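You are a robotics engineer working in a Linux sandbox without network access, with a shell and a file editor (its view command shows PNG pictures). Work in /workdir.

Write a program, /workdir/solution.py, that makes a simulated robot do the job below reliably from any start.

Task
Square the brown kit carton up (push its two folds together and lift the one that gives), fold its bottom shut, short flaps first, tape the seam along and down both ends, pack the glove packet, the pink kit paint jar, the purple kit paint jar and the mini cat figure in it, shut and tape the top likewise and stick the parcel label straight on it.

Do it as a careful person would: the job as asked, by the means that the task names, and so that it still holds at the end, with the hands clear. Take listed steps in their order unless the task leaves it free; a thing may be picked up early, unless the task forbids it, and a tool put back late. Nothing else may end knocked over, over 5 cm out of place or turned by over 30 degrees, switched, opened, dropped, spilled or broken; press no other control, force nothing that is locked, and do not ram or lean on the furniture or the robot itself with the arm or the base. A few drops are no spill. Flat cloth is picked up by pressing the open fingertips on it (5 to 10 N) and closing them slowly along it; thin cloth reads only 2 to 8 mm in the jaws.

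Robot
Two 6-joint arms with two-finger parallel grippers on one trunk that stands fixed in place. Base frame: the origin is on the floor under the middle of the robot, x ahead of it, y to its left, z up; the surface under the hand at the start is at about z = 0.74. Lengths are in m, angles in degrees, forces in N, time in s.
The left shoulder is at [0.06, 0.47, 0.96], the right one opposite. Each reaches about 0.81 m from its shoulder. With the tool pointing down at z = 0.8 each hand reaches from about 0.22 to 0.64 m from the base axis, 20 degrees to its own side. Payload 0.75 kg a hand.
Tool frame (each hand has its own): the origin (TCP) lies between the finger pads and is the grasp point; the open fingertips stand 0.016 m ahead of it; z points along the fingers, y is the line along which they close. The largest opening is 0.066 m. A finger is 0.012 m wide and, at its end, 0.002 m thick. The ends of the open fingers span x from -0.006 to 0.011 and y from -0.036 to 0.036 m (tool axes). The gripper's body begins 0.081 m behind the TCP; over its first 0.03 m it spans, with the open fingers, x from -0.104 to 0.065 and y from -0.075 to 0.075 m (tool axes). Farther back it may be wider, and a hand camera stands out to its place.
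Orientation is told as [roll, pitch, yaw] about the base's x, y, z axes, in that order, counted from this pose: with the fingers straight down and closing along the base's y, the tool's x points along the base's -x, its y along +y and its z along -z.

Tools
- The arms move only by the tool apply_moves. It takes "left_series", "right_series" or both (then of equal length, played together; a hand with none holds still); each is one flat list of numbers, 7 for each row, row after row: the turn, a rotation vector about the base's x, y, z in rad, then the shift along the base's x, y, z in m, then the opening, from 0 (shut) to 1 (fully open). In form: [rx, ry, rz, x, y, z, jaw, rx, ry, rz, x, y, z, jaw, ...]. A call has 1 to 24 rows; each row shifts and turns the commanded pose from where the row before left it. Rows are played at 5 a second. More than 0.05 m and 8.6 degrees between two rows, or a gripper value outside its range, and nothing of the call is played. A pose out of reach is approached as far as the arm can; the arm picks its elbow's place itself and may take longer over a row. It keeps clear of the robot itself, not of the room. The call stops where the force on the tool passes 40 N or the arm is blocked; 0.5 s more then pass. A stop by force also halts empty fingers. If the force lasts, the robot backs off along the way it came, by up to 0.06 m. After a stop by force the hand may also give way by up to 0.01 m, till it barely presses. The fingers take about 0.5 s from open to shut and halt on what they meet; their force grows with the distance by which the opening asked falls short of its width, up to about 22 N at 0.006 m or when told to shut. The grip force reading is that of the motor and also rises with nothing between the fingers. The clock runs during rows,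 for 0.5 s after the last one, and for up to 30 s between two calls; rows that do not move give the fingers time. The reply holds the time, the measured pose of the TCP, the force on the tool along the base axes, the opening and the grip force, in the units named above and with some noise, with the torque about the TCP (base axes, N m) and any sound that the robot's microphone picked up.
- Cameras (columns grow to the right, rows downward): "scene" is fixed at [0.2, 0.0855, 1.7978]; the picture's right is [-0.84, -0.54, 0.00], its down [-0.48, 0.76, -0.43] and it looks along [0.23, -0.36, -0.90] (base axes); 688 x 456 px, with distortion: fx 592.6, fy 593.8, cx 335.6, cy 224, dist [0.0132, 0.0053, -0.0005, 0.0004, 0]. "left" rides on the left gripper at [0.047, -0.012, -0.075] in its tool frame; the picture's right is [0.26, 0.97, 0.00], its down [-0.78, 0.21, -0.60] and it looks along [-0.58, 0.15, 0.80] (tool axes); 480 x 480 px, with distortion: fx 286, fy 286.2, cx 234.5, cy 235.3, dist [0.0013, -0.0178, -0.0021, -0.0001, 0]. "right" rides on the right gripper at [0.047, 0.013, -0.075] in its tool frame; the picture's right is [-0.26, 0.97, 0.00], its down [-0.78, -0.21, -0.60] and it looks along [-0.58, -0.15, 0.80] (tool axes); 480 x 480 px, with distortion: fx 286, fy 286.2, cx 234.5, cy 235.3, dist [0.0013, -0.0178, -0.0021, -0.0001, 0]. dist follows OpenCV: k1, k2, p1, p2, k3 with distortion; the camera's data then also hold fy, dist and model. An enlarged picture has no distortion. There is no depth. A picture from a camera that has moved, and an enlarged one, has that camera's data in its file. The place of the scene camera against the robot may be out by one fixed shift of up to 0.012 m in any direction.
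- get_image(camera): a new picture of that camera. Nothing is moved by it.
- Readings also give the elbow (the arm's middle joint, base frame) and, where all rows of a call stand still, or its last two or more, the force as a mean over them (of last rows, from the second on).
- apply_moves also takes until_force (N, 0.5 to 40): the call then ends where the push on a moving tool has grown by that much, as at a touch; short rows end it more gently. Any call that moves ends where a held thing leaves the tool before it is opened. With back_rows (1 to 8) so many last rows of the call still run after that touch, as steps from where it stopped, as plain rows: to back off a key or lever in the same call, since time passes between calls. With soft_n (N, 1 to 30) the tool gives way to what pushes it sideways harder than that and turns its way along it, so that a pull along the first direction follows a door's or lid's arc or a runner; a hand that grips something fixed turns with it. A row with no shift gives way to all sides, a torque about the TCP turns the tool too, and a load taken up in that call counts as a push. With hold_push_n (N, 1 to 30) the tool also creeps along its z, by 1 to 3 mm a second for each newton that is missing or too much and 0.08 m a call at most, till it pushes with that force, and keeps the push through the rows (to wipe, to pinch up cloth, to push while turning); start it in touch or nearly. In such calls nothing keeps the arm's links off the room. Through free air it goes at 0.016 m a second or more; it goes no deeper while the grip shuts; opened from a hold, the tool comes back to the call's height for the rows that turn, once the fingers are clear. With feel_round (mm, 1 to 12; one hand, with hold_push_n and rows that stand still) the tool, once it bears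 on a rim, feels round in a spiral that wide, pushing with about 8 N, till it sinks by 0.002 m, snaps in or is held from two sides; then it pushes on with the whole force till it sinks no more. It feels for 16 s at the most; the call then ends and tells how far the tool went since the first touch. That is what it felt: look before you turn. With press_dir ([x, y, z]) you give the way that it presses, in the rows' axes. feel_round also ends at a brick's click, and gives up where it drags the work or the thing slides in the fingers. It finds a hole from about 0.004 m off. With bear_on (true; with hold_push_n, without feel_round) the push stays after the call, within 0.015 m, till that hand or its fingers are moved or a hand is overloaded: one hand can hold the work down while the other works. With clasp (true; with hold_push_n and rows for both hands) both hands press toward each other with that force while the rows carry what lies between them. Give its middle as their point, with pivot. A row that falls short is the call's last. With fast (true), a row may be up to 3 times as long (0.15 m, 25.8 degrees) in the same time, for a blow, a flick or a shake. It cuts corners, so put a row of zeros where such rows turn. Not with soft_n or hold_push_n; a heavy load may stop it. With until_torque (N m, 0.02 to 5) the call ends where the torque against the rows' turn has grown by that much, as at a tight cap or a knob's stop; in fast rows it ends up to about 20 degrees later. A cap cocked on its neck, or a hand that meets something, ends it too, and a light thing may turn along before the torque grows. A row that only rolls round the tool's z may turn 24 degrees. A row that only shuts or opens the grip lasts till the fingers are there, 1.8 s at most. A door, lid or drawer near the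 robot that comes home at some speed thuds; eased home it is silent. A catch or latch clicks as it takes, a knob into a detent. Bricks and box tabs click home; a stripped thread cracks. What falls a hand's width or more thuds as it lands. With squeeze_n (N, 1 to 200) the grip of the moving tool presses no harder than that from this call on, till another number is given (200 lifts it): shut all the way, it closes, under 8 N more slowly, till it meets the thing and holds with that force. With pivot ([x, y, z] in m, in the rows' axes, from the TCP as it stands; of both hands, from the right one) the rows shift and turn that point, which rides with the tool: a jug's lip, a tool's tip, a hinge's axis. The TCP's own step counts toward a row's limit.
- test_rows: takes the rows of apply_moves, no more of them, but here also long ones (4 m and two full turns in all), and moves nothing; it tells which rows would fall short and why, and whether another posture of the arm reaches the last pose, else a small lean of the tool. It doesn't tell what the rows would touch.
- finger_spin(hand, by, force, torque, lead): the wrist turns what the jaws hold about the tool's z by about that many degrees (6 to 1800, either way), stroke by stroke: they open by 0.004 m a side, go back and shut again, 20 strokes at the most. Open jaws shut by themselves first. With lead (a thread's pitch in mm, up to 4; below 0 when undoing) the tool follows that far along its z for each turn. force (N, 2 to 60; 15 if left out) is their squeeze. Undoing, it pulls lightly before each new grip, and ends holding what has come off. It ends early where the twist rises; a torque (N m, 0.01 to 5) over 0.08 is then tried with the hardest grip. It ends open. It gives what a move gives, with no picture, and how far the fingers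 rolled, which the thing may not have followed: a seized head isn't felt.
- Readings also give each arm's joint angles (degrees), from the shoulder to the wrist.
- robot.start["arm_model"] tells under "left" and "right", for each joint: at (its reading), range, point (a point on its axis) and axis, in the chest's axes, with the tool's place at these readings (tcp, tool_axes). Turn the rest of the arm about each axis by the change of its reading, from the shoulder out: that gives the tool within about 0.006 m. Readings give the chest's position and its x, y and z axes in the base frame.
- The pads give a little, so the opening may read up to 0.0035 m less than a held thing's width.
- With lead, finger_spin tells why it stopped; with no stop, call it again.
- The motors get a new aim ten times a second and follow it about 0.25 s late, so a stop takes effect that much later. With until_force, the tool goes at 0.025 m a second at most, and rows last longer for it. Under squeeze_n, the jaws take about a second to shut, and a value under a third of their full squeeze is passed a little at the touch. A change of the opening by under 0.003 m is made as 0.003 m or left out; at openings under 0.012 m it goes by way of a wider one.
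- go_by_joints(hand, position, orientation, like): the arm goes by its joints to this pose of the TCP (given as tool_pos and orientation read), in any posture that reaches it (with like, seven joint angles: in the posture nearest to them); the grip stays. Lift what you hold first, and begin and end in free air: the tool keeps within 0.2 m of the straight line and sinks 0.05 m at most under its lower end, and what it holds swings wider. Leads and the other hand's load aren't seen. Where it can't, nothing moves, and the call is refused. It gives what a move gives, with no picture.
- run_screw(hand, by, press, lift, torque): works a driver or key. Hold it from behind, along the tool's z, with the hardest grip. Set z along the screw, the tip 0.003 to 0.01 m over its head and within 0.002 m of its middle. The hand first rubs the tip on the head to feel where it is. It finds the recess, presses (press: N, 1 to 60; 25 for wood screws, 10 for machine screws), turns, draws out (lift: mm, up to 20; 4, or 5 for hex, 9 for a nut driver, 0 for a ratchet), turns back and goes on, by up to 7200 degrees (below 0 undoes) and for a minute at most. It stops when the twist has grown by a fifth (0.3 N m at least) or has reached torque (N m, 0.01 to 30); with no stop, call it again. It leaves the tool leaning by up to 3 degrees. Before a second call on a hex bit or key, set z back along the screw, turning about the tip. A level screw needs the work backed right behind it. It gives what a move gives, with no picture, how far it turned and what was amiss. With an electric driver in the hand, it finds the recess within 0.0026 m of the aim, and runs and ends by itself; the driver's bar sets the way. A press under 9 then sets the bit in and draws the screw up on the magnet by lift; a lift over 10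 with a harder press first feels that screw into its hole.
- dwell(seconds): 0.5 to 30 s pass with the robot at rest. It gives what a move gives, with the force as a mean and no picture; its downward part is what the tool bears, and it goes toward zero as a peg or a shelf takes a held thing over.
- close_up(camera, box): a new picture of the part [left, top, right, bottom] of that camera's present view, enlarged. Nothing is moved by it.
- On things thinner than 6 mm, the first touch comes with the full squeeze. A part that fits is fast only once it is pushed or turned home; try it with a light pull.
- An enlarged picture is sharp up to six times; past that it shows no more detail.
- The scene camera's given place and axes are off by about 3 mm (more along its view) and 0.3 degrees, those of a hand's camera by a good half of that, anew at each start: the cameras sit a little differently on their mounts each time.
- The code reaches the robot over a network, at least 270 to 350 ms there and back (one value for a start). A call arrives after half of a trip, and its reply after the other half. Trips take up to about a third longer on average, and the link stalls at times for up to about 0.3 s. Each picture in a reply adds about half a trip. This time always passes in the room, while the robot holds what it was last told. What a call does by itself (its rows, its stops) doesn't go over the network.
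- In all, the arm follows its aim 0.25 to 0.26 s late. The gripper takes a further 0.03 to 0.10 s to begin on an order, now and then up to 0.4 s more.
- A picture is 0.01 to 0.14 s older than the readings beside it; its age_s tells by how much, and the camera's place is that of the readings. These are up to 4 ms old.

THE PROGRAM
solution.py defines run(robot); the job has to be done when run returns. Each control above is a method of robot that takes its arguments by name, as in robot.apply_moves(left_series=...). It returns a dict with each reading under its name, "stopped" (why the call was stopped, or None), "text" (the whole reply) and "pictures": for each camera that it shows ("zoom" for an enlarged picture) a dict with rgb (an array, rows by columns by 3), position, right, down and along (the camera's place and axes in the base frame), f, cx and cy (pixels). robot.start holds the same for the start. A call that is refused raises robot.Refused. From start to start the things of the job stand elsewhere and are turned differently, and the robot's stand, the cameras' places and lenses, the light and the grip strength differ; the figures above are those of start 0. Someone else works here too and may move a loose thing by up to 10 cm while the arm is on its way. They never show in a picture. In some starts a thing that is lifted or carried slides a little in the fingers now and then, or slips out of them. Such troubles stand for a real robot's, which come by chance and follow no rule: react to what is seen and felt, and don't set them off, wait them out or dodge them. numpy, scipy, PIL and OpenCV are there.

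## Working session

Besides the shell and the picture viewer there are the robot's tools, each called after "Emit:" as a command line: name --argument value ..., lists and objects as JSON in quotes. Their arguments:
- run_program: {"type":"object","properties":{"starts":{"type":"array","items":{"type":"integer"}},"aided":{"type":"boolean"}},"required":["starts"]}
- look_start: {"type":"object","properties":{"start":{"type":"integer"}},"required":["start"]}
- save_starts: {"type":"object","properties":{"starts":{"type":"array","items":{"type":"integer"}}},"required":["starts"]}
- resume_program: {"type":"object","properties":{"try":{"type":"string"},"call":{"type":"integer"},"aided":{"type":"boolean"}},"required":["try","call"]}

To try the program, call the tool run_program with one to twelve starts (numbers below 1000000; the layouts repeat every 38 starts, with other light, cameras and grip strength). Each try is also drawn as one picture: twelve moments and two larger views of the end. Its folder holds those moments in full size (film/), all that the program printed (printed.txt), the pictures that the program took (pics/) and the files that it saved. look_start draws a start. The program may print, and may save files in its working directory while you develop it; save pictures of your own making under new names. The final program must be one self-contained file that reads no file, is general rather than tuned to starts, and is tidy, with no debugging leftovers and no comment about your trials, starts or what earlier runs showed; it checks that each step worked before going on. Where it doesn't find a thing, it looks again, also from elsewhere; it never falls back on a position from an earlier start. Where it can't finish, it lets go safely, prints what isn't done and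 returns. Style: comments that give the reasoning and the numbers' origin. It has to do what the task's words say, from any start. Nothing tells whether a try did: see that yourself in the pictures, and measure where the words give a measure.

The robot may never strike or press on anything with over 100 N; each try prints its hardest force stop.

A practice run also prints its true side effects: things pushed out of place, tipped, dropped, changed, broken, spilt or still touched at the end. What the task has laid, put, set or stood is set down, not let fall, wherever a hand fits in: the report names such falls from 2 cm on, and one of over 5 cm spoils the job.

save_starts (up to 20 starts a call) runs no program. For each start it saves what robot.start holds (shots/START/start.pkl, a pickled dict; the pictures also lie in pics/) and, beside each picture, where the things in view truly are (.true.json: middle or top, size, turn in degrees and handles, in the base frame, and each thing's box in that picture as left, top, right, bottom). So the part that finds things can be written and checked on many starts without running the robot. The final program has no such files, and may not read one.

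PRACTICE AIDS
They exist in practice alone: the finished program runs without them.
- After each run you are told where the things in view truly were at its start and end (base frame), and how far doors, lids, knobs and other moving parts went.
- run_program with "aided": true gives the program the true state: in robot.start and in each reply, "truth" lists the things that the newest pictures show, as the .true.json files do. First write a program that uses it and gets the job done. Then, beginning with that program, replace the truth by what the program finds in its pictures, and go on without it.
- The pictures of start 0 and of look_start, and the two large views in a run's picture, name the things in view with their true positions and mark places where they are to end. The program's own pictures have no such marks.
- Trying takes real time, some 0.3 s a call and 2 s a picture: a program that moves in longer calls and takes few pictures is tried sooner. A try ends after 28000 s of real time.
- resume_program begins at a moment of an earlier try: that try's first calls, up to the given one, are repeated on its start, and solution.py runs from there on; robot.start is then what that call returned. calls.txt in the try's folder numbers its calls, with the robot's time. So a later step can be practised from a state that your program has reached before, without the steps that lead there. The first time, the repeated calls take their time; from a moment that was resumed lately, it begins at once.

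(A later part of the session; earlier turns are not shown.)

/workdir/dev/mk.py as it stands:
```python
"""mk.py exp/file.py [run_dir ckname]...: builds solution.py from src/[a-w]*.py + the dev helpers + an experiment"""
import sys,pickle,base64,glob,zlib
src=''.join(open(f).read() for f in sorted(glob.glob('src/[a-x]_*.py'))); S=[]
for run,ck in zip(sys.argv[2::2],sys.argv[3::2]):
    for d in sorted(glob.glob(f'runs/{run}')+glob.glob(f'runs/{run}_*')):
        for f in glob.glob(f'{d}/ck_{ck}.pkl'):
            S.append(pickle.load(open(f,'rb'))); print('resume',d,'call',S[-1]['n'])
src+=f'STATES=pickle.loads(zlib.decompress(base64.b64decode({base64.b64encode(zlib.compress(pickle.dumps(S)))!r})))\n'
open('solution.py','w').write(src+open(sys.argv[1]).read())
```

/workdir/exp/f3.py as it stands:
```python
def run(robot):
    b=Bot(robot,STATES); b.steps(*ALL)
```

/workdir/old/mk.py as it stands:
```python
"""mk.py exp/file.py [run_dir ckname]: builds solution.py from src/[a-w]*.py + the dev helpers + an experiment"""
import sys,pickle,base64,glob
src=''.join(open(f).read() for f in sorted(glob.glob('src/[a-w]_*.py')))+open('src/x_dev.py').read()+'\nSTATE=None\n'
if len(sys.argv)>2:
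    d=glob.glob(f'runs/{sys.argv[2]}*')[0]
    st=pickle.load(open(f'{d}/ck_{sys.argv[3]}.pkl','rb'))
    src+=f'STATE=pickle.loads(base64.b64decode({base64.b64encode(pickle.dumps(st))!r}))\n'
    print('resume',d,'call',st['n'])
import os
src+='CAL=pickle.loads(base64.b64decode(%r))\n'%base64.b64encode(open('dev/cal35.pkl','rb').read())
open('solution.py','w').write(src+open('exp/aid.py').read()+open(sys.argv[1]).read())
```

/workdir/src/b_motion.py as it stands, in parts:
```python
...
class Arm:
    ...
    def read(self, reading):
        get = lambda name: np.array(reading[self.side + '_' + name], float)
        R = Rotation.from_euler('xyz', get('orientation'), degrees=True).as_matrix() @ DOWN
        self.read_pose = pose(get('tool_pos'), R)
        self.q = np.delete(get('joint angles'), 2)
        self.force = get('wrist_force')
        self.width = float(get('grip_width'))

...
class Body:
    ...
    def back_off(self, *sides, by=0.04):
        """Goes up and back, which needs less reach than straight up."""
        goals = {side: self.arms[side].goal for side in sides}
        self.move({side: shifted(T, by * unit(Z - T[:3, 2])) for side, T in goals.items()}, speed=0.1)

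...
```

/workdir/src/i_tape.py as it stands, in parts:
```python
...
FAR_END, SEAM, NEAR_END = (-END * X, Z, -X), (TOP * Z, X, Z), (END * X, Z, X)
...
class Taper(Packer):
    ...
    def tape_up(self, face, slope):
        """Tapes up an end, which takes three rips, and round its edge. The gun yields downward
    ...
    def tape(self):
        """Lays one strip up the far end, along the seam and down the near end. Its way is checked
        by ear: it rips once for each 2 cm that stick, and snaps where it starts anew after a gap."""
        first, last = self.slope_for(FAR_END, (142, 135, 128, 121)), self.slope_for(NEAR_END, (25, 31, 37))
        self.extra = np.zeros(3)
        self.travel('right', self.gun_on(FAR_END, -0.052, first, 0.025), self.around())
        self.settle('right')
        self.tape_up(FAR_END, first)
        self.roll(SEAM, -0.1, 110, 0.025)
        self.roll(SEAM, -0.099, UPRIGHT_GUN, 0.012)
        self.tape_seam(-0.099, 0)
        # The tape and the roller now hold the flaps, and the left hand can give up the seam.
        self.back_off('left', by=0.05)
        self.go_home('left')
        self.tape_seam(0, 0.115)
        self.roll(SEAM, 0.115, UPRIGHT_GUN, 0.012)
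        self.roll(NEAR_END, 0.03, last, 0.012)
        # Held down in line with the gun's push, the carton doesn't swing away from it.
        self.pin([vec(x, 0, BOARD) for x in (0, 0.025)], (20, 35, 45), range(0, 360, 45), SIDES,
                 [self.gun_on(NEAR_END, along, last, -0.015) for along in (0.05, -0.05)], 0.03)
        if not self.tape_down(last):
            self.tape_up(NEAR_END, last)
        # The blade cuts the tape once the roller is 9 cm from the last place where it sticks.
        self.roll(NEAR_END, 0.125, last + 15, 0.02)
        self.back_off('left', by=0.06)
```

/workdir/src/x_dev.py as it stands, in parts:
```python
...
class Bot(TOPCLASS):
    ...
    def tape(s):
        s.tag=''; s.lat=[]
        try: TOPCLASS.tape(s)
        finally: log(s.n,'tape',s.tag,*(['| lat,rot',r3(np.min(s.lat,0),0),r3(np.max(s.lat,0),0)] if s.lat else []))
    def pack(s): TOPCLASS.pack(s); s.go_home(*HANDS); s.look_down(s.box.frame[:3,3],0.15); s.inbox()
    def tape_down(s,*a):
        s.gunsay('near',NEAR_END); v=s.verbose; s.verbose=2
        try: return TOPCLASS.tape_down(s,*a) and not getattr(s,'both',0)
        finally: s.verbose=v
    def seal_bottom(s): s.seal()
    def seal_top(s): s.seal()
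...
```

```bash
cd /workdir; cat src/c_vision.py; cat src/j_open.py
```

```text
# ---------------------------------------------------------------- cameras


def nudge(p, about=np.zeros(3)):
    """A small correction: a shift p[:3] in mm and a turn p[3:] in degrees about a point."""
    R = spin(p[3:])
    return pose(p[:3] / 1000 + about - R @ about, R)


def camera_pose(picture):
    axes = np.column_stack([picture[name] for name in ('right', 'down', 'along')])
    return pose(picture['position'], Rotation.from_matrix(axes).as_matrix())


class View:
    """A picture freed of distortion, with the camera's pose as the robot gave it."""

    def __init__(self, picture):
        f = picture['f']
        self.K = np.array([[f, 0, picture['cx']], [0, picture.get('fy', f), picture['cy']], [0, 0, 1]])
        rgb = np.asarray(picture['rgb'], np.float32)
        if picture.get('dist') is not None:
            rgb = cv2.undistort(rgb, self.K, np.array(picture['dist'], float))
        self.rgb = rgb
        self.given = self.T = camera_pose(picture)
        self.side = self.q = None  # the hand that carries the camera, and its arm's joint angles
        self.free = np.ones(rgb.shape[:2], np.float32)  # 0 where the robot hides the room
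        self.colours = self.light = self.scale = None
        self.tints = {}

    def pixels(self, points, T=None):
        local = at(inv(self.T if T is None else T), points)
        return (local[..., :2] / np.maximum(local[..., 2:], 0.005)) * np.diag(self.K)[:2] + self.K[:2, 2]

    def rays(self, pixels):
        xy = (np.asarray(pixels, float) - self.K[:2, 2]) / np.diag(self.K)[:2]
        return np.concatenate([xy, np.ones(xy.shape[:-1] + (1,))], -1) @ self.T[:3, :3].T

    def on_level(self, pixels, z):
        rays = self.rays(pixels)
        return self.T[:3, 3] + rays * ((z - self.T[2, 3]) / rays[..., 2:])

    def hide(self, points, margin=6):
        """Marks the convex hull of these points as hidden."""
        hull = cv2.convexHull(np.clip(self.pixels(points), -3000, 3000).astype(np.int32))
        cv2.fillConvexPoly(self.free, hull, 0)
        cv2.polylines(self.free, [hull], True, 0, 2 * margin)

    def hide_balls(self, points, radius):
        depths = at(inv(self.T), points)[:, 2]
        for pixel, depth in zip(np.clip(self.pixels(points), -3000, 3000).astype(int).tolist(), depths):
            if depth > radius + 0.01:
                cv2.circle(self.free, pixel, int(self.K[0, 0] * radius / depth) + 1, 0, -1)

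    def look_up(self, image, points):
        """The image's values at these points, and how well each is seen, from 0 to 1."""
        pixels = self.pixels(points)
        return sample(image, pixels), sample(self.free, pixels)

    def balance(self):
        """Gives the colours as logarithms, relative to the grey table: brightness, red against
        green and blue against green. That takes out each camera's exposure and colour cast."""
        logs = np.log(cv2.GaussianBlur(self.rgb, (0, 0), 0.7) + 6) @ np.float32([[1 / 3, 1, 0], [1 / 3, -1, -1], [1 / 3, 0, 1]])
        values, seen = self.look_up(logs, grid(TABLE)[24:-24:2, :-48:2])
        values = values[seen > 0.99] if (seen > 0.99).sum() > 50 else logs.reshape(-1, 3)
        grey = values[(np.abs(values[:, 1] - 0.02) < 0.16) & (np.abs(values[:, 2] + 0.06) < 0.16) & (values[:, 0] > 3.9)]
        self.colours = logs - np.median(grey if len(grey) > 20 else values, 0)
        self.light = self.colours[..., 0].copy()
        self.scale = self.K[0, 0] / max(self.T[2, 3] - TABLE, 0.15) / 1.2  # pixels to a metre, roughly


def grid(z):
    """Points 4 mm apart on a level over the table, as far as the hands reach."""
    x, y = np.meshgrid(np.arange(0.152, 0.82, 0.004), np.arange(-0.84, 0.58, 0.004), indexing='ij')
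    return np.stack([x, y, np.full_like(x, z)], -1)


def sample(image, pixels):
    """The image's values at pixels given as a table; 0 beyond its border."""
    pixels = np.asarray(pixels, np.float32)
    return cv2.remap(image, pixels[..., 0], pixels[..., 1], cv2.INTER_LINEAR)


def finger_points(width):
    """The corners of each finger in the tool's frame: a thin triangle, 12 mm wide at its end."""
    return [np.array([[x, sign * (width / 2 + y), z] for z, xs, ys in ((0.016, (-0.006, 0.008), (0, 0.003)),
                                                                       (-0.06, (-0.024, 0.024), (0, 0.022)))
                      for x in xs for y in ys]) for sign in (-1, 1)]


def edge_points(edges, step=0.008):
    """Points along edges (from, to), each with a second point that gives the edge's direction."""
    rows = []
    for a, b in edges:
        a, b = np.asarray(a, float), np.asarray(b, float)
        count = max(2, int(norm(b - a) / step))
        rows += [(p, p + 0.002 * unit(b - a)) for p in a + np.outer((np.arange(count) + 0.5) / count, b - a)]
    return np.array(rows)


def find_steps(view, image, points, reach, least):
    """Looks across each edge, within reach pixels, for where the image falls most steeply.

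    Seen from the camera, an edge runs with its bright side on the left. Gives which points had
    such a step, the pixels where it lies and the edges' normals in the picture."""
    here, ahead = view.pixels(points[:, 0]), view.pixels(points[:, 1])
    along = (ahead - here) / np.maximum(np.linalg.norm(ahead - here, axis=1, keepdims=True), 1e-9)
    normal = np.column_stack([-along[:, 1], along[:, 0]])
    offsets = np.arange(-reach - 2, reach + 2.1, 0.5)
    line = here[:, None] + offsets[None, :, None] * normal[:, None]
    profile = np.mean([sample(image, line + k * along[:, None]) for k in (-1.5, 0, 1.5)], 0)
    profile = ndimage.gaussian_filter1d(profile, 1.5, axis=1)
    free = ndimage.minimum_filter1d(sample(view.free, line), 9, axis=1)[:, 3:-3] > 0.99
    fall = np.where(free, profile[:, :-6] - profile[:, 6:], 0)
    best = np.argmax(fall[:, 1:-1] * (1 - 0.3 * (offsets[4:-4] / reach) ** 2), axis=1) + 1
    a, b, c = (fall[np.arange(len(best)), best + k] for k in (-1, 0, 1))
    found = (b > least) & (b >= a) & (b >= c) & (a > 0) & (c > 0) & free[:, free.shape[1] // 2]
    offset = offsets[3:-3][best] + 0.25 * (a - c) / np.minimum(a - 2 * b + c, -1e-9)
    return found, here + offset[:, None] * normal, normal


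# Hue (the angle of blue against red, both taken against green), its tolerance, and the
# strength from which it counts in full; measured on the things themselves.
HUES = {'brown': (-55, 22, 0.27), 'pink': (28, 14, 0.35), 'purple': (61, 14, 0.35), 'blue': (145, 22, 0.45),
        'red': (-3, 12, 0.6), 'orange': (-56, 18, 0.75)}


def tint(view, name):
    """How much each pixel is of that colour, from 0 to 1."""
    if name not in view.tints:
        light, red, blue = np.moveaxis(view.colours, -1, 0)
        strength = np.hypot(red, blue)
        if name in ('light', 'white'):
            image = np.clip(0.6 + light if name == 'light' else light / 0.25, 0, 1) * np.clip(2 - strength / 0.2, 0, 1)
        elif name == 'relief':  # grey with shading, as opposed to the even table
            slope = np.hypot(*np.gradient(cv2.GaussianBlur(light, (0, 0), view.scale / 2000))) * view.scale / 1000
            image = cv2.GaussianBlur(np.clip(slope / 0.03 - 0.3, 0, 1) * (strength < 0.16) * view.free, (0, 0), view.scale / 200)
        else:
            hue, tolerance, full = HUES[name]
            off = wrap(np.degrees(np.arctan2(blue, red)) - hue) / tolerance
            image = np.clip((strength / full - 0.2) / 0.8, 0, 1) * np.exp(-off ** 4) * np.clip((light + 1.6) / 0.5, 0, 1)
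        view.tints[name] = image.astype(np.float32)
    return view.tints[name]


# A pattern is a list of level patches: (colour, weight, points in the thing's frame).


def rectangle(x0, x1, y0, y1, z, step=0.003):
    xs, ys = (a + (b - a) * (np.arange(n) + 0.5) / n
              for a, b, n in ((a, b, int((b - a) / step) + 1) for a, b in ((x0, x1), (y0, y1))))
    return np.array([(x, y, z) for x in xs for y in ys])


def border(x0, x1, y0, y1, z, width, step=0.003):
    """A band round a rectangle, or within its edge if the width is negative."""
    grow, shrink = max(width, 0), max(-width, 0)
    a0, a1, b0, b1 = x0 - grow, x1 + grow, y0 - grow, y1 + grow
    x0, x1, y0, y1 = x0 + shrink, x1 - shrink, y0 + shrink, y1 - shrink
    return np.vstack([rectangle(*part, z, step) for part in
                      ((a0, x0, b0, b1), (x1, a1, b0, b1), (x0, x1, b0, y0), (x0, x1, y1, b1))])


def ring(inner, outer, z, step=0.0015):
    points = rectangle(-outer, outer, -outer, outer, z, step)
    radius = np.hypot(points[:, 0], points[:, 1])
    return points[(radius >= inner) & (radius < outer)]


def likeness(views, pattern, T):
    """How well the pictures show the pattern at T, up to about 1, and what share of it they see."""
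    total, least = 0, 1
    for colour, weight, points in pattern:
        looks = np.array([view.look_up(tint(view, colour), at(T, points)[None]) for view in views])[:, :, 0]
        seen = looks[:, 1].sum(0)
        total += weight * (looks[:, 0] * looks[:, 1]).sum() / (seen.sum() + 0.02 * len(points))
        least = min(least, np.minimum(seen, 1).mean())
    return total, least


def climb(score, steps, rounds=5):
    """The best offsets near 0 for a score, by trying steps that are halved in each round."""
    p, best = np.zeros(len(steps)), score(np.zeros(len(steps)))
    for step in np.outer(0.5 ** np.arange(rounds), steps):
        for _ in range(8):
            before = best
            for change in np.vstack([np.diag(step), -np.diag(step)]):
                trial = score(p + change)
                if trial > best:
                    p, best = p + change, trial
            if best == before:
                break
    return p


def slid(T, p):
    """T moved on the table by p[:2] and turned about its own upright axis by p[2]."""
    return pose(T[:3, 3] + vec(p[0], p[1], 0), rot(Z, p[2]) @ T[:3, :3])


def refine(score, T, turn, rounds=5):
    return slid(T, climb(lambda p: score(slid(T, p)), (0.004, 0.004, turn), rounds))


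def plan(views, colour, z):
    """That colour's share at each point of the grid, over all the views that see the point."""
    points = grid(z)
    looks = np.array([view.look_up(tint(view, colour), points) for view in views])
    return ((looks[:, 0] * looks[:, 1]).sum(0) / (looks[:, 1].sum(0) + 0.3)).astype(np.float32)


def search(views, pattern, height, yaws, allowed):
    """The pose, among the allowed points of the grid, at which the pattern shows best. Paint
    splashes and prints fall apart here, since the views agree only at a patch's true height."""
    plans = [plan(views, colour, height + points[0, 2]) for colour, _, points in pattern]
    best = -np.inf, None
    for yaw in yaws:
        score = 0
        for shares, (_, weight, points) in zip(plans, pattern):
            cells = np.round((points @ rot(Z, yaw).T)[:, :2] / 0.004).astype(int)
            half = np.abs(cells).max()
            kernel = np.zeros((2 * half + 1,) * 2, np.float32)
            np.add.at(kernel, tuple((cells + half).T), weight / len(points))
            score = score + cv2.filter2D(shares, -1, kernel, borderType=cv2.BORDER_CONSTANT)
        score = np.where(allowed, score, -9)
        if score.max() > best[0]:
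            best = score.max(), pose(grid(height).reshape(-1, 3)[score.argmax()], rot(Z, yaw))
    return best[1]


def draw_figure(balls, points, sight):
    """A white figure made of ellipsoids (middle, half axes), as seen along lines through these
    points: its brightness against the table under light from above, and where it is."""
    local, way = (points[..., None, :] - balls[:, 0]) / balls[:, 1], sight / balls[:, 1]
    a, b, c = (way ** 2).sum(1), (local * way).sum(-1), (local ** 2).sum(-1) - 1
    root = b * b - a * c
    near = np.where(root > 0, (np.sqrt(np.abs(root)) - b) / a, -9)
    first = near.argmax(-1)
    hit = points + near.max(-1)[..., None] * sight
    normal = (hit - balls[first, 0]) / balls[first, 1] ** 2
    foot = (balls[:, 0, 2] - balls[:, 1, 2]).min()
    ground = points + sight * ((foot - points[..., 2:]) / sight[2])
    shadow = np.exp(-(ground[..., :2] ** 2).sum(-1) / 0.025 ** 2)
    inside = near.max(-1) > -9
    light = 0.2 * normal[..., 2] / np.linalg.norm(normal, axis=-1) + 6 * hit[..., 2] - 0.2  # fitted to close-ups
    return np.where(inside, light, -0.6 * shadow).astype(np.float32), inside


def detail(image):
    return cv2.GaussianBlur(image, (0, 0), 0.7) - cv2.GaussianBlur(image, (0, 0), 2.5)


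def match_figure(views, balls, middle, yaws, span=0.016):
    """The pose near that middle at which a drawing of the figure correlates best with the views."""
    step, half = 0.00125, 40
    reach = half + int(span / step)
    x, y = np.mgrid[-reach:reach + 1, -reach:reach + 1] * step
    level = np.stack([x, y, 0 * x], -1)
    core = level[reach - half:reach + half + 1, reach - half:reach + half + 1]
    scores, total = np.zeros((len(yaws), *np.subtract(x.shape, 2 * half))), 0.15
    for view in views:
        sight = view.T[:3, 3] - middle
        light, free = view.look_up(view.light, middle + level)
        if unit(sight)[2] < 0.6 or free[reach - 24:reach + 25, reach - 24:reach + 25].mean() < 0.8:
            continue
        weight = min(view.K[0, 0] / norm(sight) / 1000, 1.5) ** 2
        total += weight
        light = detail(light)
        for k, yaw in enumerate(yaws):
            drawing, inside = draw_figure(balls, core @ rot(Z, yaw), unit(sight) @ rot(Z, yaw))
            drawing = detail(drawing)
            mask = cv2.dilate(inside.astype(np.float32), np.ones((3, 3)), iterations=4)
            add = lambda image, kernel: cv2.matchTemplate(image * free, kernel * mask, cv2.TM_CCORR)
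            floor = 0.0003 * mask.sum()  # the pictures' grain
            scores[k] += weight * add(light, drawing) / np.sqrt((add(light ** 2, 1) + floor) * (add(1, drawing ** 2) + floor))
    k, i, j = np.unravel_index(scores.argmax(), scores.shape)
    return scores.max() / total, pose(middle + level[i + half, j + half], rot(Z, yaws[k]))


# ---------------------------------------------------------------- squaring the carton up
# Pushed from both folds the flat carton only tilts, so its lower layer is held down. The long flap
# below juts out 3.5 mm beyond the short one above, and the left fingertip presses on that ledge.
# The right hand pushes the other fold toward the first and lifts it. The creases spring back by
# over 50 degrees, so it goes on to where they end, at 135 degrees.

LEDGE = vec(0.12, -FLAT_HALF + 0.0015, BOARD)
SWING = (8, 16, 25, 35, 46, 58, 72, 86, 100, 112, 122, 130, 138)
FLAT_POINTS = np.vstack([border(0, FLAT_LENGTH, -FLAT_HALF, FLAT_HALF, 0.01, -0.001, 0.012), rectangle(0, FLAT_LENGTH, -0.1, 0.1, 0.01, 0.06)])
FLAT_MIDDLE = vec(FLAT_LENGTH / 2, 0, 0)
FLAT_SPOTS = {'left': vec(0.02, -0.105, 0.008), 'right': vec(0.2, 0, FLAT_TOP)}
# The space that the flaps sweep, from 65 mm up and less the 8 mm that a hand is asked to keep.
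SWEPT = pose((0.13, 0, 0.115)), (0.48, 2 * FLAT_HALF - 0.016, 0.1)


class Opener(Taper):
    def on_ledge(self, frame, lean, aside, sign, out=0.0, rise=0.0):
        """The left tool, leaning away from the upper layer, with its leading corner on the ledge."""
        way = rot(Z, -aside)
        corner = LEDGE + vec(0, -out, rise) + way @ vec(0.005 * np.sign(aside), 0.002 * cos(lean), 0.002 * sin(lean))
        return frame @ fingers(corner, way @ Y * sin(lean) - Z * cos(lean), sign * Z)

    def under_wall(self, tube, lean, aside, sign, angle, radius=0.125, along=-0.07, rise=0.0):
        """The open right tool with its lower fingertip under the wall at the fold that gives. It is
        nearly in line with the ledge, so that its push doesn't turn the carton."""
        z = tube.frame[:3, :3] @ rot(Z, aside) @ (-X * sin(lean) - Z * cos(lean))
        T = fingers(tube.on_wall(angle, radius, along) + rise * Z, z, sign * Z)
        return shifted(T, sign * T[:3, 1] * (OPENING / 2 + 0.002))

    def plan_opening(self, tube):
        """The room left by the best way for both hands, and the ways."""
        boxes, frame = self.things(), tube.frame
        pins = list(product((44, 40), (20, 0, 30, 40), (1, -1)))
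        paths = [[self.on_ledge(frame, *way, 0.018, 0.03), self.on_ledge(frame, *way, 0, 0.016)] for way in pins]
        room, pin = self.rate('left', paths, boxes + [(frame @ SWEPT[0], SWEPT[1])], enough=0.015)
        lifts = list(product((44, 36), (0, 15, -15), (1, -1)))
        paths = [[self.under_wall(tube, *way, angle) for angle in (138, 90, 45)] + [self.under_wall(tube, *way, 0, 0.172, -0.1, 0.02)]
                 for way in lifts]
        more, lift = self.rate('right', paths, boxes, OPENING, enough=0.015) if room > 0 else (-1, None)
        return (min(room, more), pins[pin], lifts[lift]) if more > 0 else (-1, None, None)

    def swing_room(self, frame):
        """The room for the carton to swing over, and for the right fingertip on the table."""
        swept = np.vstack([FLAT_POINTS] + [np.linspace((-k, -FLAT_HALF, k), (-k, FLAT_HALF, k), 14) for k in (0.04, 0.075, 0.11)])
        return min(gap(at(frame, swept), self.things()) - 0.008, at(frame, (FLAT_LENGTH + 0.022, -0.1, 0))[0] - self.front)

    def opening_place(self):
        """The place with the most room for all that, and among equals the one with the least turn."""
        places, now = [], heading(self.box.frame[:3, 0])
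        for x, y, yaw in product(np.arange(0.29, 0.385, 0.013), np.arange(-0.19, -0.07, 0.015), (now, *range(-115, -69, 7))):
            frame = standing(x, y, TABLE, yaw) @ pose(-LEDGE * vec(1, 1, 0))
            effort = 1e-4 * abs(yaw - now) + 0.002 * (yaw != now) + 0.04 * abs(y + 0.12)
            places.append((min(self.swing_room(frame), 0.025) - effort, frame))
        best = (-1, None)
        for score, frame in sorted(places, key=lambda place: -place[0]):
            if score > best[0]:
                best = max(best, (score + 2 * (self.plan_opening(Tube(frame))[0] - 0.015), frame), key=lambda place: place[0])
        if best[1] is None:
            raise Trouble('there is no room to open the carton')
        return best[1]

    def bring_flat(self, goal):
        """One fingertip can only shift the flat carton. It is turned by two, at a place where the
        left hand reaches it."""
        start, things = self.box.frame, self.things()
        unturned = shifted(start, at(goal, FLAT_MIDDLE) - at(start, FLAT_MIDDLE))

        def merit(turning):
            stations = [start, *turning, goal]
            points = np.vstack([at(between(A, B, k / 5), FLAT_POINTS) for A, B in zip(stations, stations[1:]) for k in range(1, 6)])
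            reach = max(norm((at(K, FLAT_SPOTS['left']) - SHOULDER['left'])[:2]) for K in turning)
            room = min(gap(points, things), points[:, 0].min() - self.front + 0.08, 0.02)  # it may overhang a little
            way = sum(norm((B - A)[:3, 3]) + 0.2 * (A is not B) for A, B in zip(stations, stations[1:]))
            return room - 3 * max(reach - 0.615, 0) - 0.01 * way

        if abs(wrap(heading(goal[:3, 0]) - heading(start[:3, 0]))) < 1:
            return self.slide({'right': FLAT_SPOTS['right']}, goal)
        offsets = [vec(x, y, 0) for x, y in product(np.arange(-0.15, 0.151, 0.025), repeat=2)]
        first, second = max(((A, B) for offset in offsets for A in (start, shifted(unturned, offset))
                             for B in (goal, shifted(goal, offset))), key=merit)
        if first is not start:
            self.slide({'right': FLAT_SPOTS['right']}, first)
        self.slide(FLAT_SPOTS, second)

    def feel_table(self, side, T, width):
        """By how much higher than at T the fingertip meets the table; it ends 8 mm above it."""
        self.travel(side, shifted(T, 0.035 * Z), self.around(), width)
        self.move({side: shifted(T, 0.006 * Z)})
        self.settle(side)
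        self.lower([side], 4, 0.035)
        error = self.arms[side].tcp[2, 3] - T[2, 3]
        self.move({side: shifted(T, (error + 0.008) * Z)})
        return error

    def pin_ledge(self, way, height):
        """Comes in at that height over the lower flap till the upper one stops it, and presses down
        there. Gives how far over the ledge the fingertip then stands: it is 3.5 mm lower on the
        table and 7.5 mm higher on the upper flap."""
        frame = self.box.frame
        error = self.feel_table('left', self.on_ledge(frame, *way, 0.024, -BOARD), 0)
        place = lambda out, rise: self.on_ledge(frame, *way, out, rise + error)
        self.trace({'left': [place(out, height) for out in (0.02, 0.017, 0.014, 0.011, 0.008, 0.005, 0.001, -0.004, -0.008)]})
        self.shift('left', -Z * (height + 0.017), speed=0.03)
        _, pushed, miss = (self.left.tcp - place(0, 0))[:3, 3] @ frame[:3, :3]
        self.box.frame = frame @ pose(max(pushed - 0.003, 0) * Y)
        return miss

    def lift_fold(self, way):
        """The fingertip doesn't fit under the fold at first and only takes it by its edge, from
        which it would slip later on. So it lifts twice, the second time from farther beneath."""
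        error = self.feel_table('right', self.under_wall(self.box, *way, 0, 0.175, -0.1), OPENING)
        place = lambda angle, radius, along, rise=0.0: self.under_wall(self.box, *way, angle, radius, along, rise + error)
        self.trace({'right': [place(0, radius, -0.1, 0.003) for radius in (0.172, 0.167, 0.162)]})
        extra = (self.right.goal - place(0, 0.162, -0.1, 0.003))[:3, 3]
        path = [place(0, 0.142, -0.1, 0.003)] + [place(angle, 0.139, -0.1) for angle in (4, 10, 20, 32, 45)]
        if not self.move({'right': [shifted(T, extra) for T in path]}, speed=0.04, rest=12):
            return
        self.move({'right': [place(angle, 0.15, -0.1) for angle in (32, 20, 8)] + [place(6, 0.16, -0.07)]}, speed=0.06)
        self.trace({'right': [place(angle, 0.125, -0.07) for angle in SWING]}, most=0.008)
        self.call('dwell', seconds=4)
        self.box.angle = 88
        self.move({'right': [place(angle, 0.125, -0.07) for angle in (122, 105, 88, 72, 60)]}, speed=0.07)

    def square_up(self):
        height, goal = 0.0025, None
        for _ in range(12):
            room, pin, lift = self.plan_opening(self.box)
            room = min(room, self.swing_room(self.box.frame))
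            if room < 0.012:
                goal = self.opening_place() if goal is None else goal
            if room < 0.012 and (room < 0.004 or np.abs(at(self.box.frame, FLAT_POINTS) - at(goal, FLAT_POINTS)).max() > 0.012):
                self.bring_flat(goal)
            else:
                miss = self.pin_ledge(pin, height)
                if -0.0018 < miss < 0.003:
                    self.lift_fold(lift)
                    self.back_off('right')
                else:
                    height = np.clip(height - 0.0015 * np.sign(miss), -0.001, 0.006)
                self.back_off('left', by=0.06)
            self.find_box()
            if self.box.angle > 70:
                return
        raise Trouble('the carton does not open')

    def stand_up(self, goal):
        """Takes the upper bottom flap and stands the carton on its top flaps. The hand holds on."""
        self.box = self.box.as_box()
        centre = pose(-HEIGHT / 2 * Z)
        raised = [pose((*K[:2, 3], 0.93), K[:3, :3]) for K in (self.box.frame @ centre, goal @ centre)]
        stations = [between(*raised, k / 4) @ inv(centre) for k in range(5)] + [shifted(goal, 0.012 * Z)]
        self.pinch('right', 'left', stations, (-24, -30))
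        self.drag(['right'], stations)
        self.lower(['right'])
        self.box.frame = goal
```

```bash
cd /workdir; cat src/e_eyes.py; cat dev/lib.py dev/data.py dev/db.py dev/logs.sh dev/last.sh
```

```text
# ---------------------------------------------------------------- finding things

PACKET, PINK, PURPLE, CAT = 'glove packet', 'pink jar', 'purple jar', 'cat figure'
FEEDER, GUN, LEAFLET = 'label feeder', 'tape gun', 'leaflet'
SIZES = {PACKET: (0.09, 0.048, 0.026), PINK: (0.048, 0.048, 0.05), PURPLE: (0.048, 0.048, 0.05), CAT: (0.048, 0.031, 0.077),
         FEEDER: (0.12, 0.145, 0.077), GUN: (0.31, 0.13, 0.06), LEAFLET: (0.1, 0.43, 0.29)}
# Where these boxes lie in their things' frames, if not at the origin. The leaflet leans back.
MIDDLES = {FEEDER: pose((0, 0.014, -0.0375)), GUN: pose((-0.035, -0.009, 0)), LEAFLET: pose((0.087, 0, 0.125), rot(Y, 15))}
JAR = [(1, ring(0, 0.0158, 0.025)), (-0.8, ring(0.0162, 0.022, 0.025))]
# For each thing: the height of its frame, the turns to try, and its pattern, measured in close-ups.
# The feeder's frame is that of the label, which juts out toward -y. The gun's is its roll's,
# and the leaflet's is in the middle of its foot.
LOOKS = {
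    PINK: (0.025, [0], [('pink', *patch) for patch in JAR]),
    PURPLE: (0.025, [0], [('purple', *patch) for patch in JAR]),
    PACKET: (0.013, range(0, 360, 10), [('blue', 0.8, border(-0.045, 0.045, 0, 0.024, 0.013, -0.004, 0.002)),
                                        ('blue', -0.6, border(-0.045, 0.045, -0.024, 0, 0.013, -0.004, 0.002)),
                                        ('light', 0.5, border(-0.045, 0.045, -0.024, 0, 0.013, -0.004, 0.002)),
                                        ('light', -0.5, border(-0.045, 0.045, -0.024, 0, 0.013, 0.004, 0.002))]),
    FEEDER: (0.075, range(0, 360, 6), [('light', 1, border(-0.038, 0.038, -0.057, 0.057, 0, -0.005, 0.0025)),
                                       ('light', -0.7, border(-0.038, 0.038, -0.057, 0.057, 0, 0.005, 0.0025)),
                                       ('light', -0.3, rectangle(-0.055, 0.055, 0.06, 0.08, 0, 0.005))]),
    GUN: (0.029, range(0, 360, 5), [('red', 0.4, ring(0.026, 0.037, 0.025, 0.003)), ('orange', 0.3, ring(0.039, 0.05, 0.025, 0.003)),
                                    ('red', 0.4, rectangle(-0.185, -0.07, -0.034, -0.015, 0)),
                                    ('red', -0.2, rectangle(-0.185, -0.07, -0.054, -0.036, 0)),
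                                    ('red', -0.2, rectangle(-0.185, -0.07, -0.013, 0.005, 0))]),
    LEAFLET: (0, range(-20, 21, 2), [('white', 1, rectangle(0.002, 0.014, -0.21, 0.21, 0.003, 0.006)),
                                     ('white', -1, rectangle(-0.014, -0.002, -0.21, 0.21, 0, 0.006))])}
# The cat is as grey as the table and shows only by its shape, here in mm: head, body, muzzle,
# ears, arms and legs.
CAT_PARTS = np.array([[(0, 1.5, 19), (17.5, 14.7, 12.5)], [(0, 2.5, -9), (13.5, 12.5, 18.5)], [(0, -11, 14), (6, 5, 5)]]
                     + [[(sign * x, 1.5, z), half] for sign in (-1, 1) for x, z, half in (
                         (12.5, 34, (6, 3, 9)), (18.5, -10.5, (6, 5, 10)), (8, -27, (5, 9, 11.5)))]) / 1000
# The scores from which a match is believed, about midway between true and false ones.
SURE = {PINK: 0.5, PURPLE: 0.5, PACKET: 0.33, FEEDER: 0.4, GUN: 0.33, CAT: 0.28, LEAFLET: 0.2}
# Each hand looks from these places (x, y, height) at these spots on the table, with its wrist
# rolled by so much. They differ in all the joints, so that each joint's error shows.
SURVEY = {'left': [((0.27, 0.27, 1.10), (0.42, 0.28), 0), ((0.36, 0.27, 1.09), (0.54, 0.14), 60),
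                   ((0.45, 0.17, 1.04), (0.47, -0.12), 60), ((0.42, 0.07, 1.08), (0.52, -0.12), 120),
                   ((0.30, 0.03, 1.02), (0.42, -0.22), -120), ((0.26, 0.12, 1.08), (0.42, -0.04), 0)],
          'right': [((0.30, -0.52, 1.09), (0.47, -0.60), 0), ((0.44, -0.46, 1.06), (0.46, -0.62), 120),
                    ((0.47, -0.42, 1.05), (0.45, -0.20), 60), ((0.42, -0.14, 1.07), (0.52, 0.0), -120),
                    ((0.29, -0.12, 1.05), (0.45, -0.25), 120), ((0.27, -0.33, 1.10), (0.44, -0.22), 0)]}


def box_points(size):
    x, y, z = np.asarray(size) / 2
    return solid((-z, -x, x, -y, y), (z, -x, x, -y, y), 0.012)


def standing(x, y, z, yaw):
    return pose((x, y, z), rot(Z, yaw))


class Eyes(Body):
    def __init__(self, robot):
        super().__init__(robot)
        self.box = None
        self.places = {}  # the frames of the loose things on the table
        self.confirmed = self.front = self.left_edge = None
        self.overhead = View(robot.start['pictures']['scene'])
        self.overhead_fix = np.eye(4)
        self.mounts = {side: inv(arm.read_pose) @ camera_pose(robot.start['pictures'][side])
                       for side, arm in self.arms.items()}
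        self.mount_fix = dict.fromkeys(HANDS, np.eye(4))

    def things(self, without=()):
        return [(frame @ MIDDLES.get(name, np.eye(4)), SIZES[name]) for name, frame in self.places.items() if name not in without]

    def around(self, without=()):
        """The things on the table and the carton as boxes, less the named things and flaps."""
        return self.things(without) + (self.box.parts(without) if self.box else [])

    def aim_camera(self, side, eye, target, roll):
        """The tool's pose for a look at the target, which is kept above the fingers in the picture."""
        along = unit(np.subtract(target, eye))
        outward = unit((np.asarray(eye) - SHOULDER[side]) * vec(1, 1, 0))
        right = unit(np.cross(rot(along, roll) @ (outward + Z), along))
        axes = rot(right, -16) @ np.column_stack([right, np.cross(along, right), along])
        return pose(eye, axes) @ inv(self.mounts[side])

    def view(self, picture, side=None):
        """A picture with its camera's corrected pose, and with the robot masked out."""
        view = View(picture)
        if side:
            q = ik(side, view.given @ inv(self.mounts[side]))
            view.side, view.q = side, self.arms[side].q if q is None else q
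        self.place_camera(view)
        for arm in self.arms.values():
            if arm.side == side:
                for finger in finger_points(arm.width):
                    view.hide(at(arm.true_pose(view.q), finger), 8)
            else:
                view.hide_balls(at(arm.tcp, hand_points(arm.side, arm.width)[::3]), 0.016)
                view.hide_balls(np.vstack([link_points(arm.side, arm.q + arm.zero), SHOULDER[arm.side] - 0.06 * Z]), 0.055)
        view.balance()
        return view

    def place_camera(self, view):
        side = view.side
        view.T = (self.arms[side].true_pose(view.q) @ self.mounts[side] @ self.mount_fix[side] if side
                  else self.overhead_fix @ view.given)

    def look(self, camera):
        return self.view(self.call('get_image', camera=camera)['pictures'][camera], camera if camera in HANDS else None)

    def look_down(self, middle, radius):
        """An enlarged part of the scene camera's picture."""
        half = self.overhead.K[0, 0] * radius / norm(middle - self.overhead.T[:3, 3]) * vec(1.3, 1)
        corners = np.clip(self.overhead.pixels(middle) + [-half, half], 0, np.subtract(self.overhead.free.shape[::-1], 1))
        return self.view(self.call('close_up', camera='scene', box=corners.astype(int).ravel().tolist())['pictures']['zoom'])

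    def go_home(self, *sides):
        for side in sides:
            if norm(self.arms[side].goal - HOME[side]) > 0.001:
                self.travel(side, HOME[side], self.around())

    def look_round(self, side, stations):
        """Views from those of these stations that the hand has room for."""
        views = []
        for eye, target, roll in stations:
            T = self.aim_camera(side, eye, (*target, TABLE), roll)
            if self.rate(side, [[T]], self.around(), OPENING)[0] > 0.012:
                self.travel(side, T, self.around(), OPENING)
                views.append(self.look(side))
        self.go_home(side)
        return views

    def look_everywhere(self):
        views = [self.look('scene'), self.look_down(vec(0.45, -0.23, TABLE), 0.25), self.look_down(vec(0.45, 0.17, 0.77), 0.22)]
        return views + [view for side in HANDS for view in self.look_round(side, SURVEY[side])]

    def find_edges(self, views):
        """The table's front and left edges: where the plan of it gets darker along its whole length."""
        light, points = plan(views, 'light', TABLE), grid(TABLE)
        xs, ys = points[:, 0, 0], points[0, :, 1]
        rise = np.median((np.roll(light, -1, 0) - np.roll(light, 1, 0))[:, (ys > -0.7) & (ys < 0.3)], 1)
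        fall = np.median((np.roll(light, 1, 1) - np.roll(light, -1, 1))[(xs > 0.35) & (xs < 0.7)], 0)
        self.front = xs[np.argmax(rise * (xs > 0.16) * (xs < 0.33))]
        self.left_edge = ys[np.argmax(fall * (ys > 0.3) * (ys < 0.56))]

    def match(self, name, views, near=vec(0.45, 0, 0), radius=1.0, decoys=()):
        """The score and the frame of a thing's best match within that distance from a point."""
        points = grid(TABLE + 0.03)
        away = lambda point: np.linalg.norm((points - point)[..., :2], axis=-1)
        x, y = points[..., 0], points[..., 1]
        allowed = (away(near) < radius) & (x > self.front + 0.02) & (y < self.left_edge - 0.015)
        allowed &= x > 0.58 if name == LEAFLET else x < 0.7
        for decoy in decoys:
            allowed &= away(decoy) > 0.03
        if name != CAT:
            height, yaws, pattern = LOOKS[name]
            score = lambda T: likeness(views, pattern, T)[0]
            frame = refine(score, search(views, pattern, TABLE + height, yaws, allowed), 3 * (len(yaws) > 1))
            return score(frame), frame
        # Drawing the cat is slow, so it is only tried where something grey stands up from the table.
        for T, size in self.around([CAT]):
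            allowed &= (np.abs(at(inv(T), points)) - np.divide(size, 2))[..., :2].max(-1) > 0.008
        relief = (np.prod([plan(views, 'relief', TABLE + z) for z in (0.03, 0.045, 0.06)], 0) ** (1 / 3) + 1e-6) * allowed
        peaks = np.argwhere((relief == ndimage.maximum_filter(relief, 9)) & allowed)
        spots = [(points[i, j], relief[i, j] / relief.max()) for i, j in peaks] if radius > 0.03 else [(near, 1)]
        matches = [(0, pose(near))]
        for spot, share in sorted(spots, key=lambda spot: -spot[1])[:4]:
            score, frame = match_figure(views, CAT_PARTS, vec(*spot[:2], TABLE + SIZES[CAT][2] / 2), range(0, 360, 15), 0.02)
            matches.append((score * (1 + share) / 2, frame))
        return max(matches, key=lambda match: match[0])

    def survey(self):
        """Finds everything, and with it the errors of the arms and cameras."""
        for side in HANDS + HANDS:  # one hand may be in the other's way at first
            if norm(self.arms[side].goal[:3, 3] - HOME[side][:3, 3]) > 0.001:
                self.jump(side, ik(side, HOME[side]))
        for _ in range(3):
            views = self.look_everywhere()
            # Only the scene camera is well placed as yet, so its wide picture counts four times.
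            flat = search(views[:1] * 3 + views, FLAT, TABLE, range(-150, -29, 5), grid(0)[..., 0] < 0.66)
            if self.calibrate(views[1:], flat):
                break
        else:
            raise Trouble('the flat carton is not to be seen')
        self.place_camera(views[0])
        self.find_edges(views)
        for name in (LEAFLET, FEEDER, GUN, PINK, PURPLE, PACKET, CAT):
            score, self.places[name] = self.match(name, views)
            if score < SURE[name]:
                self.find_again(name)

    def look_closer(self, name, near):
        side = min(HANDS, key=lambda side: norm(near - SHOULDER[side]))
        back = unit((SHOULDER[side] - near) * vec(1, 1, 0))
        far = max(0.07, norm(near - SHOULDER[side]) - 0.58)
        eyes = [(near + out * rot(Z, aside) @ back, aside) for out in (far, far + 0.09) for aside in (-45, 45)]
        views = [self.look_down(near, 0.15)] + self.look_round(side, [((*eye[:2], 1.05), near[:2], roll) for eye, roll in eyes])
        return self.match(name, views, near, 0.14)

    def find_again(self, name):
        """Looks for a thing from several sides near its last place, and then all over the table."""
        self.go_home(*HANDS)
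        matches, views = [self.look_closer(name, self.places[name][:3, 3])], []
        while matches[-1][0] < SURE[name] and len(matches) < 4:
            views = views or self.look_everywhere()
            guess = self.match(name, views, decoys=[frame[:3, 3] for _, frame in matches])[1]
            matches.append(self.look_closer(name, guess[:3, 3]))
        score, self.places[name] = max(matches, key=lambda match: match[0])
        if score < 0.6 * SURE[name]:
            raise Trouble(f'the {name} is not to be seen')

    def check_place(self, side, name):
        """Looks at a thing from just over it. Gives the move from its supposed place to its true
        one, or None if the hand had to go and look for it."""
        old = self.places[name]
        score, frame = self.match(name, [self.look(side)], old[:3, 3], 0.02)
        if score >= SURE[name]:
            self.places[name] = slid(old, (*(frame - old)[:2, 3], wrap(heading(frame[:3, 0]) - heading(old[:3, 0]), 180)))
        elif old is not self.confirmed:
            self.find_again(name)
            if norm((self.places[name] - old)[:2, 3]) < 0.01:  # it is there, but shows badly from above
                self.confirmed = self.places[name]
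            return None
        return self.places[name] @ inv(old)

    def calibrate(self, views, first):
        """Fits the errors of the arms and cameras, so that all views agree on the flat carton's
        edges. The spreads are those that the robot's description gives, in degrees and mm."""
        arm_spread = [0.7, 0.4, 0.4, 2.5, 1.5, 2.5] + [3] * 3 + [0.15] * 3 + [1.5] * 3 + [0.2] * 3
        spread = vec(30, 30, 10, *[8] * 3, *[0.3] * 3, *arm_spread * 2)
        edges, self.box = flat_edges(), Tube(first)

        def adopt(p):
            self.box.frame = slid(first, p[:3] * (0.001, 0.001, 1))
            self.overhead_fix = nudge(p[3:9], self.overhead.given[:3, 3])
            for (side, arm), (zero, base, mount) in zip(self.arms.items(), p[9:].reshape(2, 3, 6)):
                arm.zero, arm.base, self.mount_fix[side] = zero, nudge(base, SHOULDER[side]), nudge(mount)
            for view in views:
                self.place_camera(view)

        def misses(p):
            adopt(p)
            points = at(self.box.frame, edges[:, 0])
            return [((view.pixels(points[found]) - pixels[found]) * normals[found]).sum(1)
                    for view, (found, pixels, normals) in zip(views, steps)]

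        def costs(p):
            # Edges that were mistaken for others weigh little; neighbours share their errors.
            miss, scale = np.concatenate(misses(p)), reach / 5
            return np.r_[np.sign(miss) * scale * np.sqrt(np.log1p((miss / scale) ** 2)) / 2, p / spread]

        p = np.zeros(len(spread))
        images = [tint(view, 'brown') * np.exp(np.minimum(view.colours[..., 0], 0)) for view in views]
        for reach in (40, 25, 12, 5, 3):
            adopt(p)
            steps = [find_steps(view, image, at(self.box.frame, edges), reach, 0.15) for view, image in zip(views, images)]
            p = least_squares(costs, p, x_scale=spread, max_nfev=6).x
        good = [(view.side, (np.abs(miss) < 1).sum()) for view, miss in zip(views, misses(p))]
        return all(sum(count for other, count in good if other == side) > 100 for side in HANDS)


import glob as _g
for _f in sorted(_g.glob('/workdir/src/[a-x]_*.py')): exec(compile(open(_f).read(),_f,'exec'))
np.set_printoptions(precision=3,suppress=True,linewidth=170)
exec(open('/workdir/dev/data.py').read())
import glob,json,os,time
def shots(run): return [pickle.load(open(f,'rb')) for f in sorted(glob.glob(f'/workdir/runs/{run}/shot_*.pkl'))]
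def mont(ims,cols,w,out='/workdir/v/a.png'):
    ims=[cv2.resize(np.clip(i,0,255).astype(np.uint8),(w,int(i.shape[0]*w/i.shape[1])),interpolation=cv2.INTER_AREA) for i in ims]
    ims=[np.dstack([i]*3) if i.ndim==2 else i for i in ims]
    rows=[ims[k:k+cols] for k in range(0,len(ims),cols)]; o=[]
    for r in rows:
        R_=np.zeros((max(i.shape[0] for i in r),cols*w,3),np.uint8)
        for k,i in enumerate(r): R_[:i.shape[0],k*w:(k+1)*w]=i
        o.append(R_)
    cv2.imwrite(out,np.vstack(o)[...,::-1])
def load(run):
    """Eyes with the views of a survey run, the truth, the shots"""
    start=int(run.split('start')[1]); st=pickle.load(open(f'/workdir/shots/{start}/start.pkl','rb')) if start<38 else None
    class R: pass
    R.start=st; b=Eyes(R); S=shots(run); T={}
    for s in S:
        for t in s['truth'] or []: T[t['name']+(str(t['centre']) if 'jar' in t['name'] else '')]=t
    def view(s):
        for h in HANDS: b.arms[h].q=s['q'][h]; b.arms[h].width=s['w'][h]
        v=b.view(s['pic'],s['cam'] if s['cam'] in HANDS else None); v.tag=s['tag']; return v
    return b,view,S,T
RUNS=[os.path.basename(d) for d in sorted(glob.glob('/workdir/runs/079_*'),key=lambda d:int(d.split('start')[1]))]
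def calibrated(run):
    b,view,S,T=load(run); c=pickle.load(open(f'/workdir/runs/{run}/cal.pkl','rb'))
    for h in HANDS: b.arms[h].__dict__.update(c['arms'][h])
    b.__dict__.update(c['own']); F={}
    for k,t in T.items():
        if 'centre' in t and 'yaw' in t: F[k]=c['gauge']@pose(t['centre'],rot(Z,t['yaw']))
    return b,[view(s) for s in S],F
def rect(v,K,z,half,n=160,im=None):
    a=np.linspace(-half,half,n); x,y=np.meshgrid(a,-a); P_=at(K,np.stack([x,y,0*x+z],-1)); c,w=v.look_up(v.rgb if im is None else im,P_)
    return c*(0.4+0.6*(w[...,None] if c.ndim==3 else w)),w.mean()
"""db.py: true layouts of all starts seen so far -> dev/db.pkl"""
__name__='x'; exec(open('/workdir/dev/layouts.py').read())
EDGES=pickle.load(open('/workdir/dev/edges.pkl','rb')) if os.path.exists('/workdir/dev/edges.pkl') else {}
EDGES.update({1:(.272,.42),4:(.224,.464),8:(.276,.364),12:(.268,.416),15:(.272,.416),16:(.18,.516),21:(.224,.464),24:(.272,.364),29:(.224,.464),30:(.228,.368),32:(.224,.368),35:(.272,.524)})
LEAF={1:(.732,-.183,-8),12:(.709,-.249,-1),16:(.659,-.1,-7),21:(.718,-.248,3),35:(.717,-.172,0)}
DB={}
for s in range(38):
    L=things(s); extra={}
    for d in sorted(glob.glob('/workdir/runs/*_start*')):
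        if int(d.split('start')[1])%38==s and int(os.path.basename(d)[:3])>=79:
            for f in sorted(glob.glob(d+'/shot_*.pkl'))[:15]:
                L+=pickle.load(open(f,'rb'))['truth'] or []
            for f in glob.glob(d+'/ck_survey.pkl'):
                o=pickle.load(open(f,'rb')); o=o.get('own',o)
                if 'front' in o: EDGES[s]=o['front'],o['left_edge']; extra=o['places']
    T={}; jars={}
    for t in L:
        if 'jar' in t['name']: jars.setdefault(tuple(np.round(t['centre'],2)),t)
        else: T.setdefault(t['name'],t)
    F=lambda t,z=None:pose(t['centre'] if z is None else (*t['centre'][:2],z),rot(Z,t['yaw']))
    P_={PACKET:F(T['glove packet']),CAT:F(T['mini cat figure']),FEEDER:F(T['parcel label'])}
    for n,t in zip((PINK,PURPLE),jars.values()): P_[n]=pose(t['centre'])
    if 'red tape gun' in T: P_[GUN]=F(T['red tape gun'])@pose((0.0365,0.009,0))
    if 'leaflet' in T: P_[LEAFLET]=F(T['leaflet'],TABLE)@pose(R=rot(Z,90))@pose((-0.0965,0,0))
    elif s in LEAF: P_[LEAFLET]=standing(*LEAF[s][:2],TABLE,LEAF[s][2])
    elif LEAFLET in extra: P_[LEAFLET]=extra[LEAFLET]
    k=[n for n in ('brown kit carton','brown kit carton inside') if n in T]; e=rot(Z,T[k[0]]['yaw'])@X
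    c=V(*T['brown kit carton']['centre']) if 'brown kit carton' in T else V(*T['brown kit carton left wall']['centre'])+0.035*e
    DB[s]=dict(places=P_,flat=pose(V(c[0],c[1],TABLE)-0.11*e,rot(Z,heading(e))),edges=EDGES.get(s))
    print(s,EDGES.get(s),'feeder',r3(P_[FEEDER][:2,3],2),'flat',r3(DB[s]['flat'][:2,3],2),round(heading(e)),*[(n[:4],r3(P_[n][:2,3],2),round(heading(P_[n][:3,0]))) for n in (GUN,LEAFLET) if n in P_],len(jars))
pickle.dump(DB,open('/workdir/dev/db.pkl','wb'))
#!/bin/bash
# logs.sh [run prefix] [lines]
r=${1:-$(ls runs | sort | tail -1 | cut -d_ -f1)}
for d in $(ls -d runs/${r}* | sort -V); do echo "== $d"; tail -${2:-60} $d/log.txt | cut -c1-${W:-220}; done
#!/bin/bash
# last.sh cols width [from] : log + montage of the newest run's own pictures
d=$(ls -d runs/* | sort | tail -1); echo $d; cat $d/log.txt | cut -c1-260 | tail -${LINES_:-60}
f=$(ls $d/pics/*.png | grep -v /000_ | tail -n ${3:-12}); [ -n "$f" ] && python3 dev/mont.py v/a.png $1 $2 $f
```

```bash
cd /workdir; python3 - <<'E'
import re
s=open('src/x_dev.py').read()
a=s.index("    def tape_down(s,*a):"); b=s.index("    def seal_bottom")
s=s[:a]+s[b:]
open('src/x_dev.py','w').write(s)
s=open('src/i_tape.py').read()
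s=s.replace("""        if not self.tape_down(last):
            self.tape_up(NEAR_END, last)
""","""        stuck = self.tape_down(last)
""").replace("""        self.back_off('left', by=0.06)

""","""        self.back_off('left', by=0.06)
        return stuck

""")
open('src/i_tape.py','w').write(s)
E
sed -i 's/        try: TOPCLASS.tape(s)/        try: return TOPCLASS.tape(s)/' src/x_dev.py
python3 dev/mk.py exp/f3.py 083_start1 shut_bottom 084_start7 shut_bottom
```

```text
resume runs/083_start1 call 247
resume runs/084_start7 call 316
```

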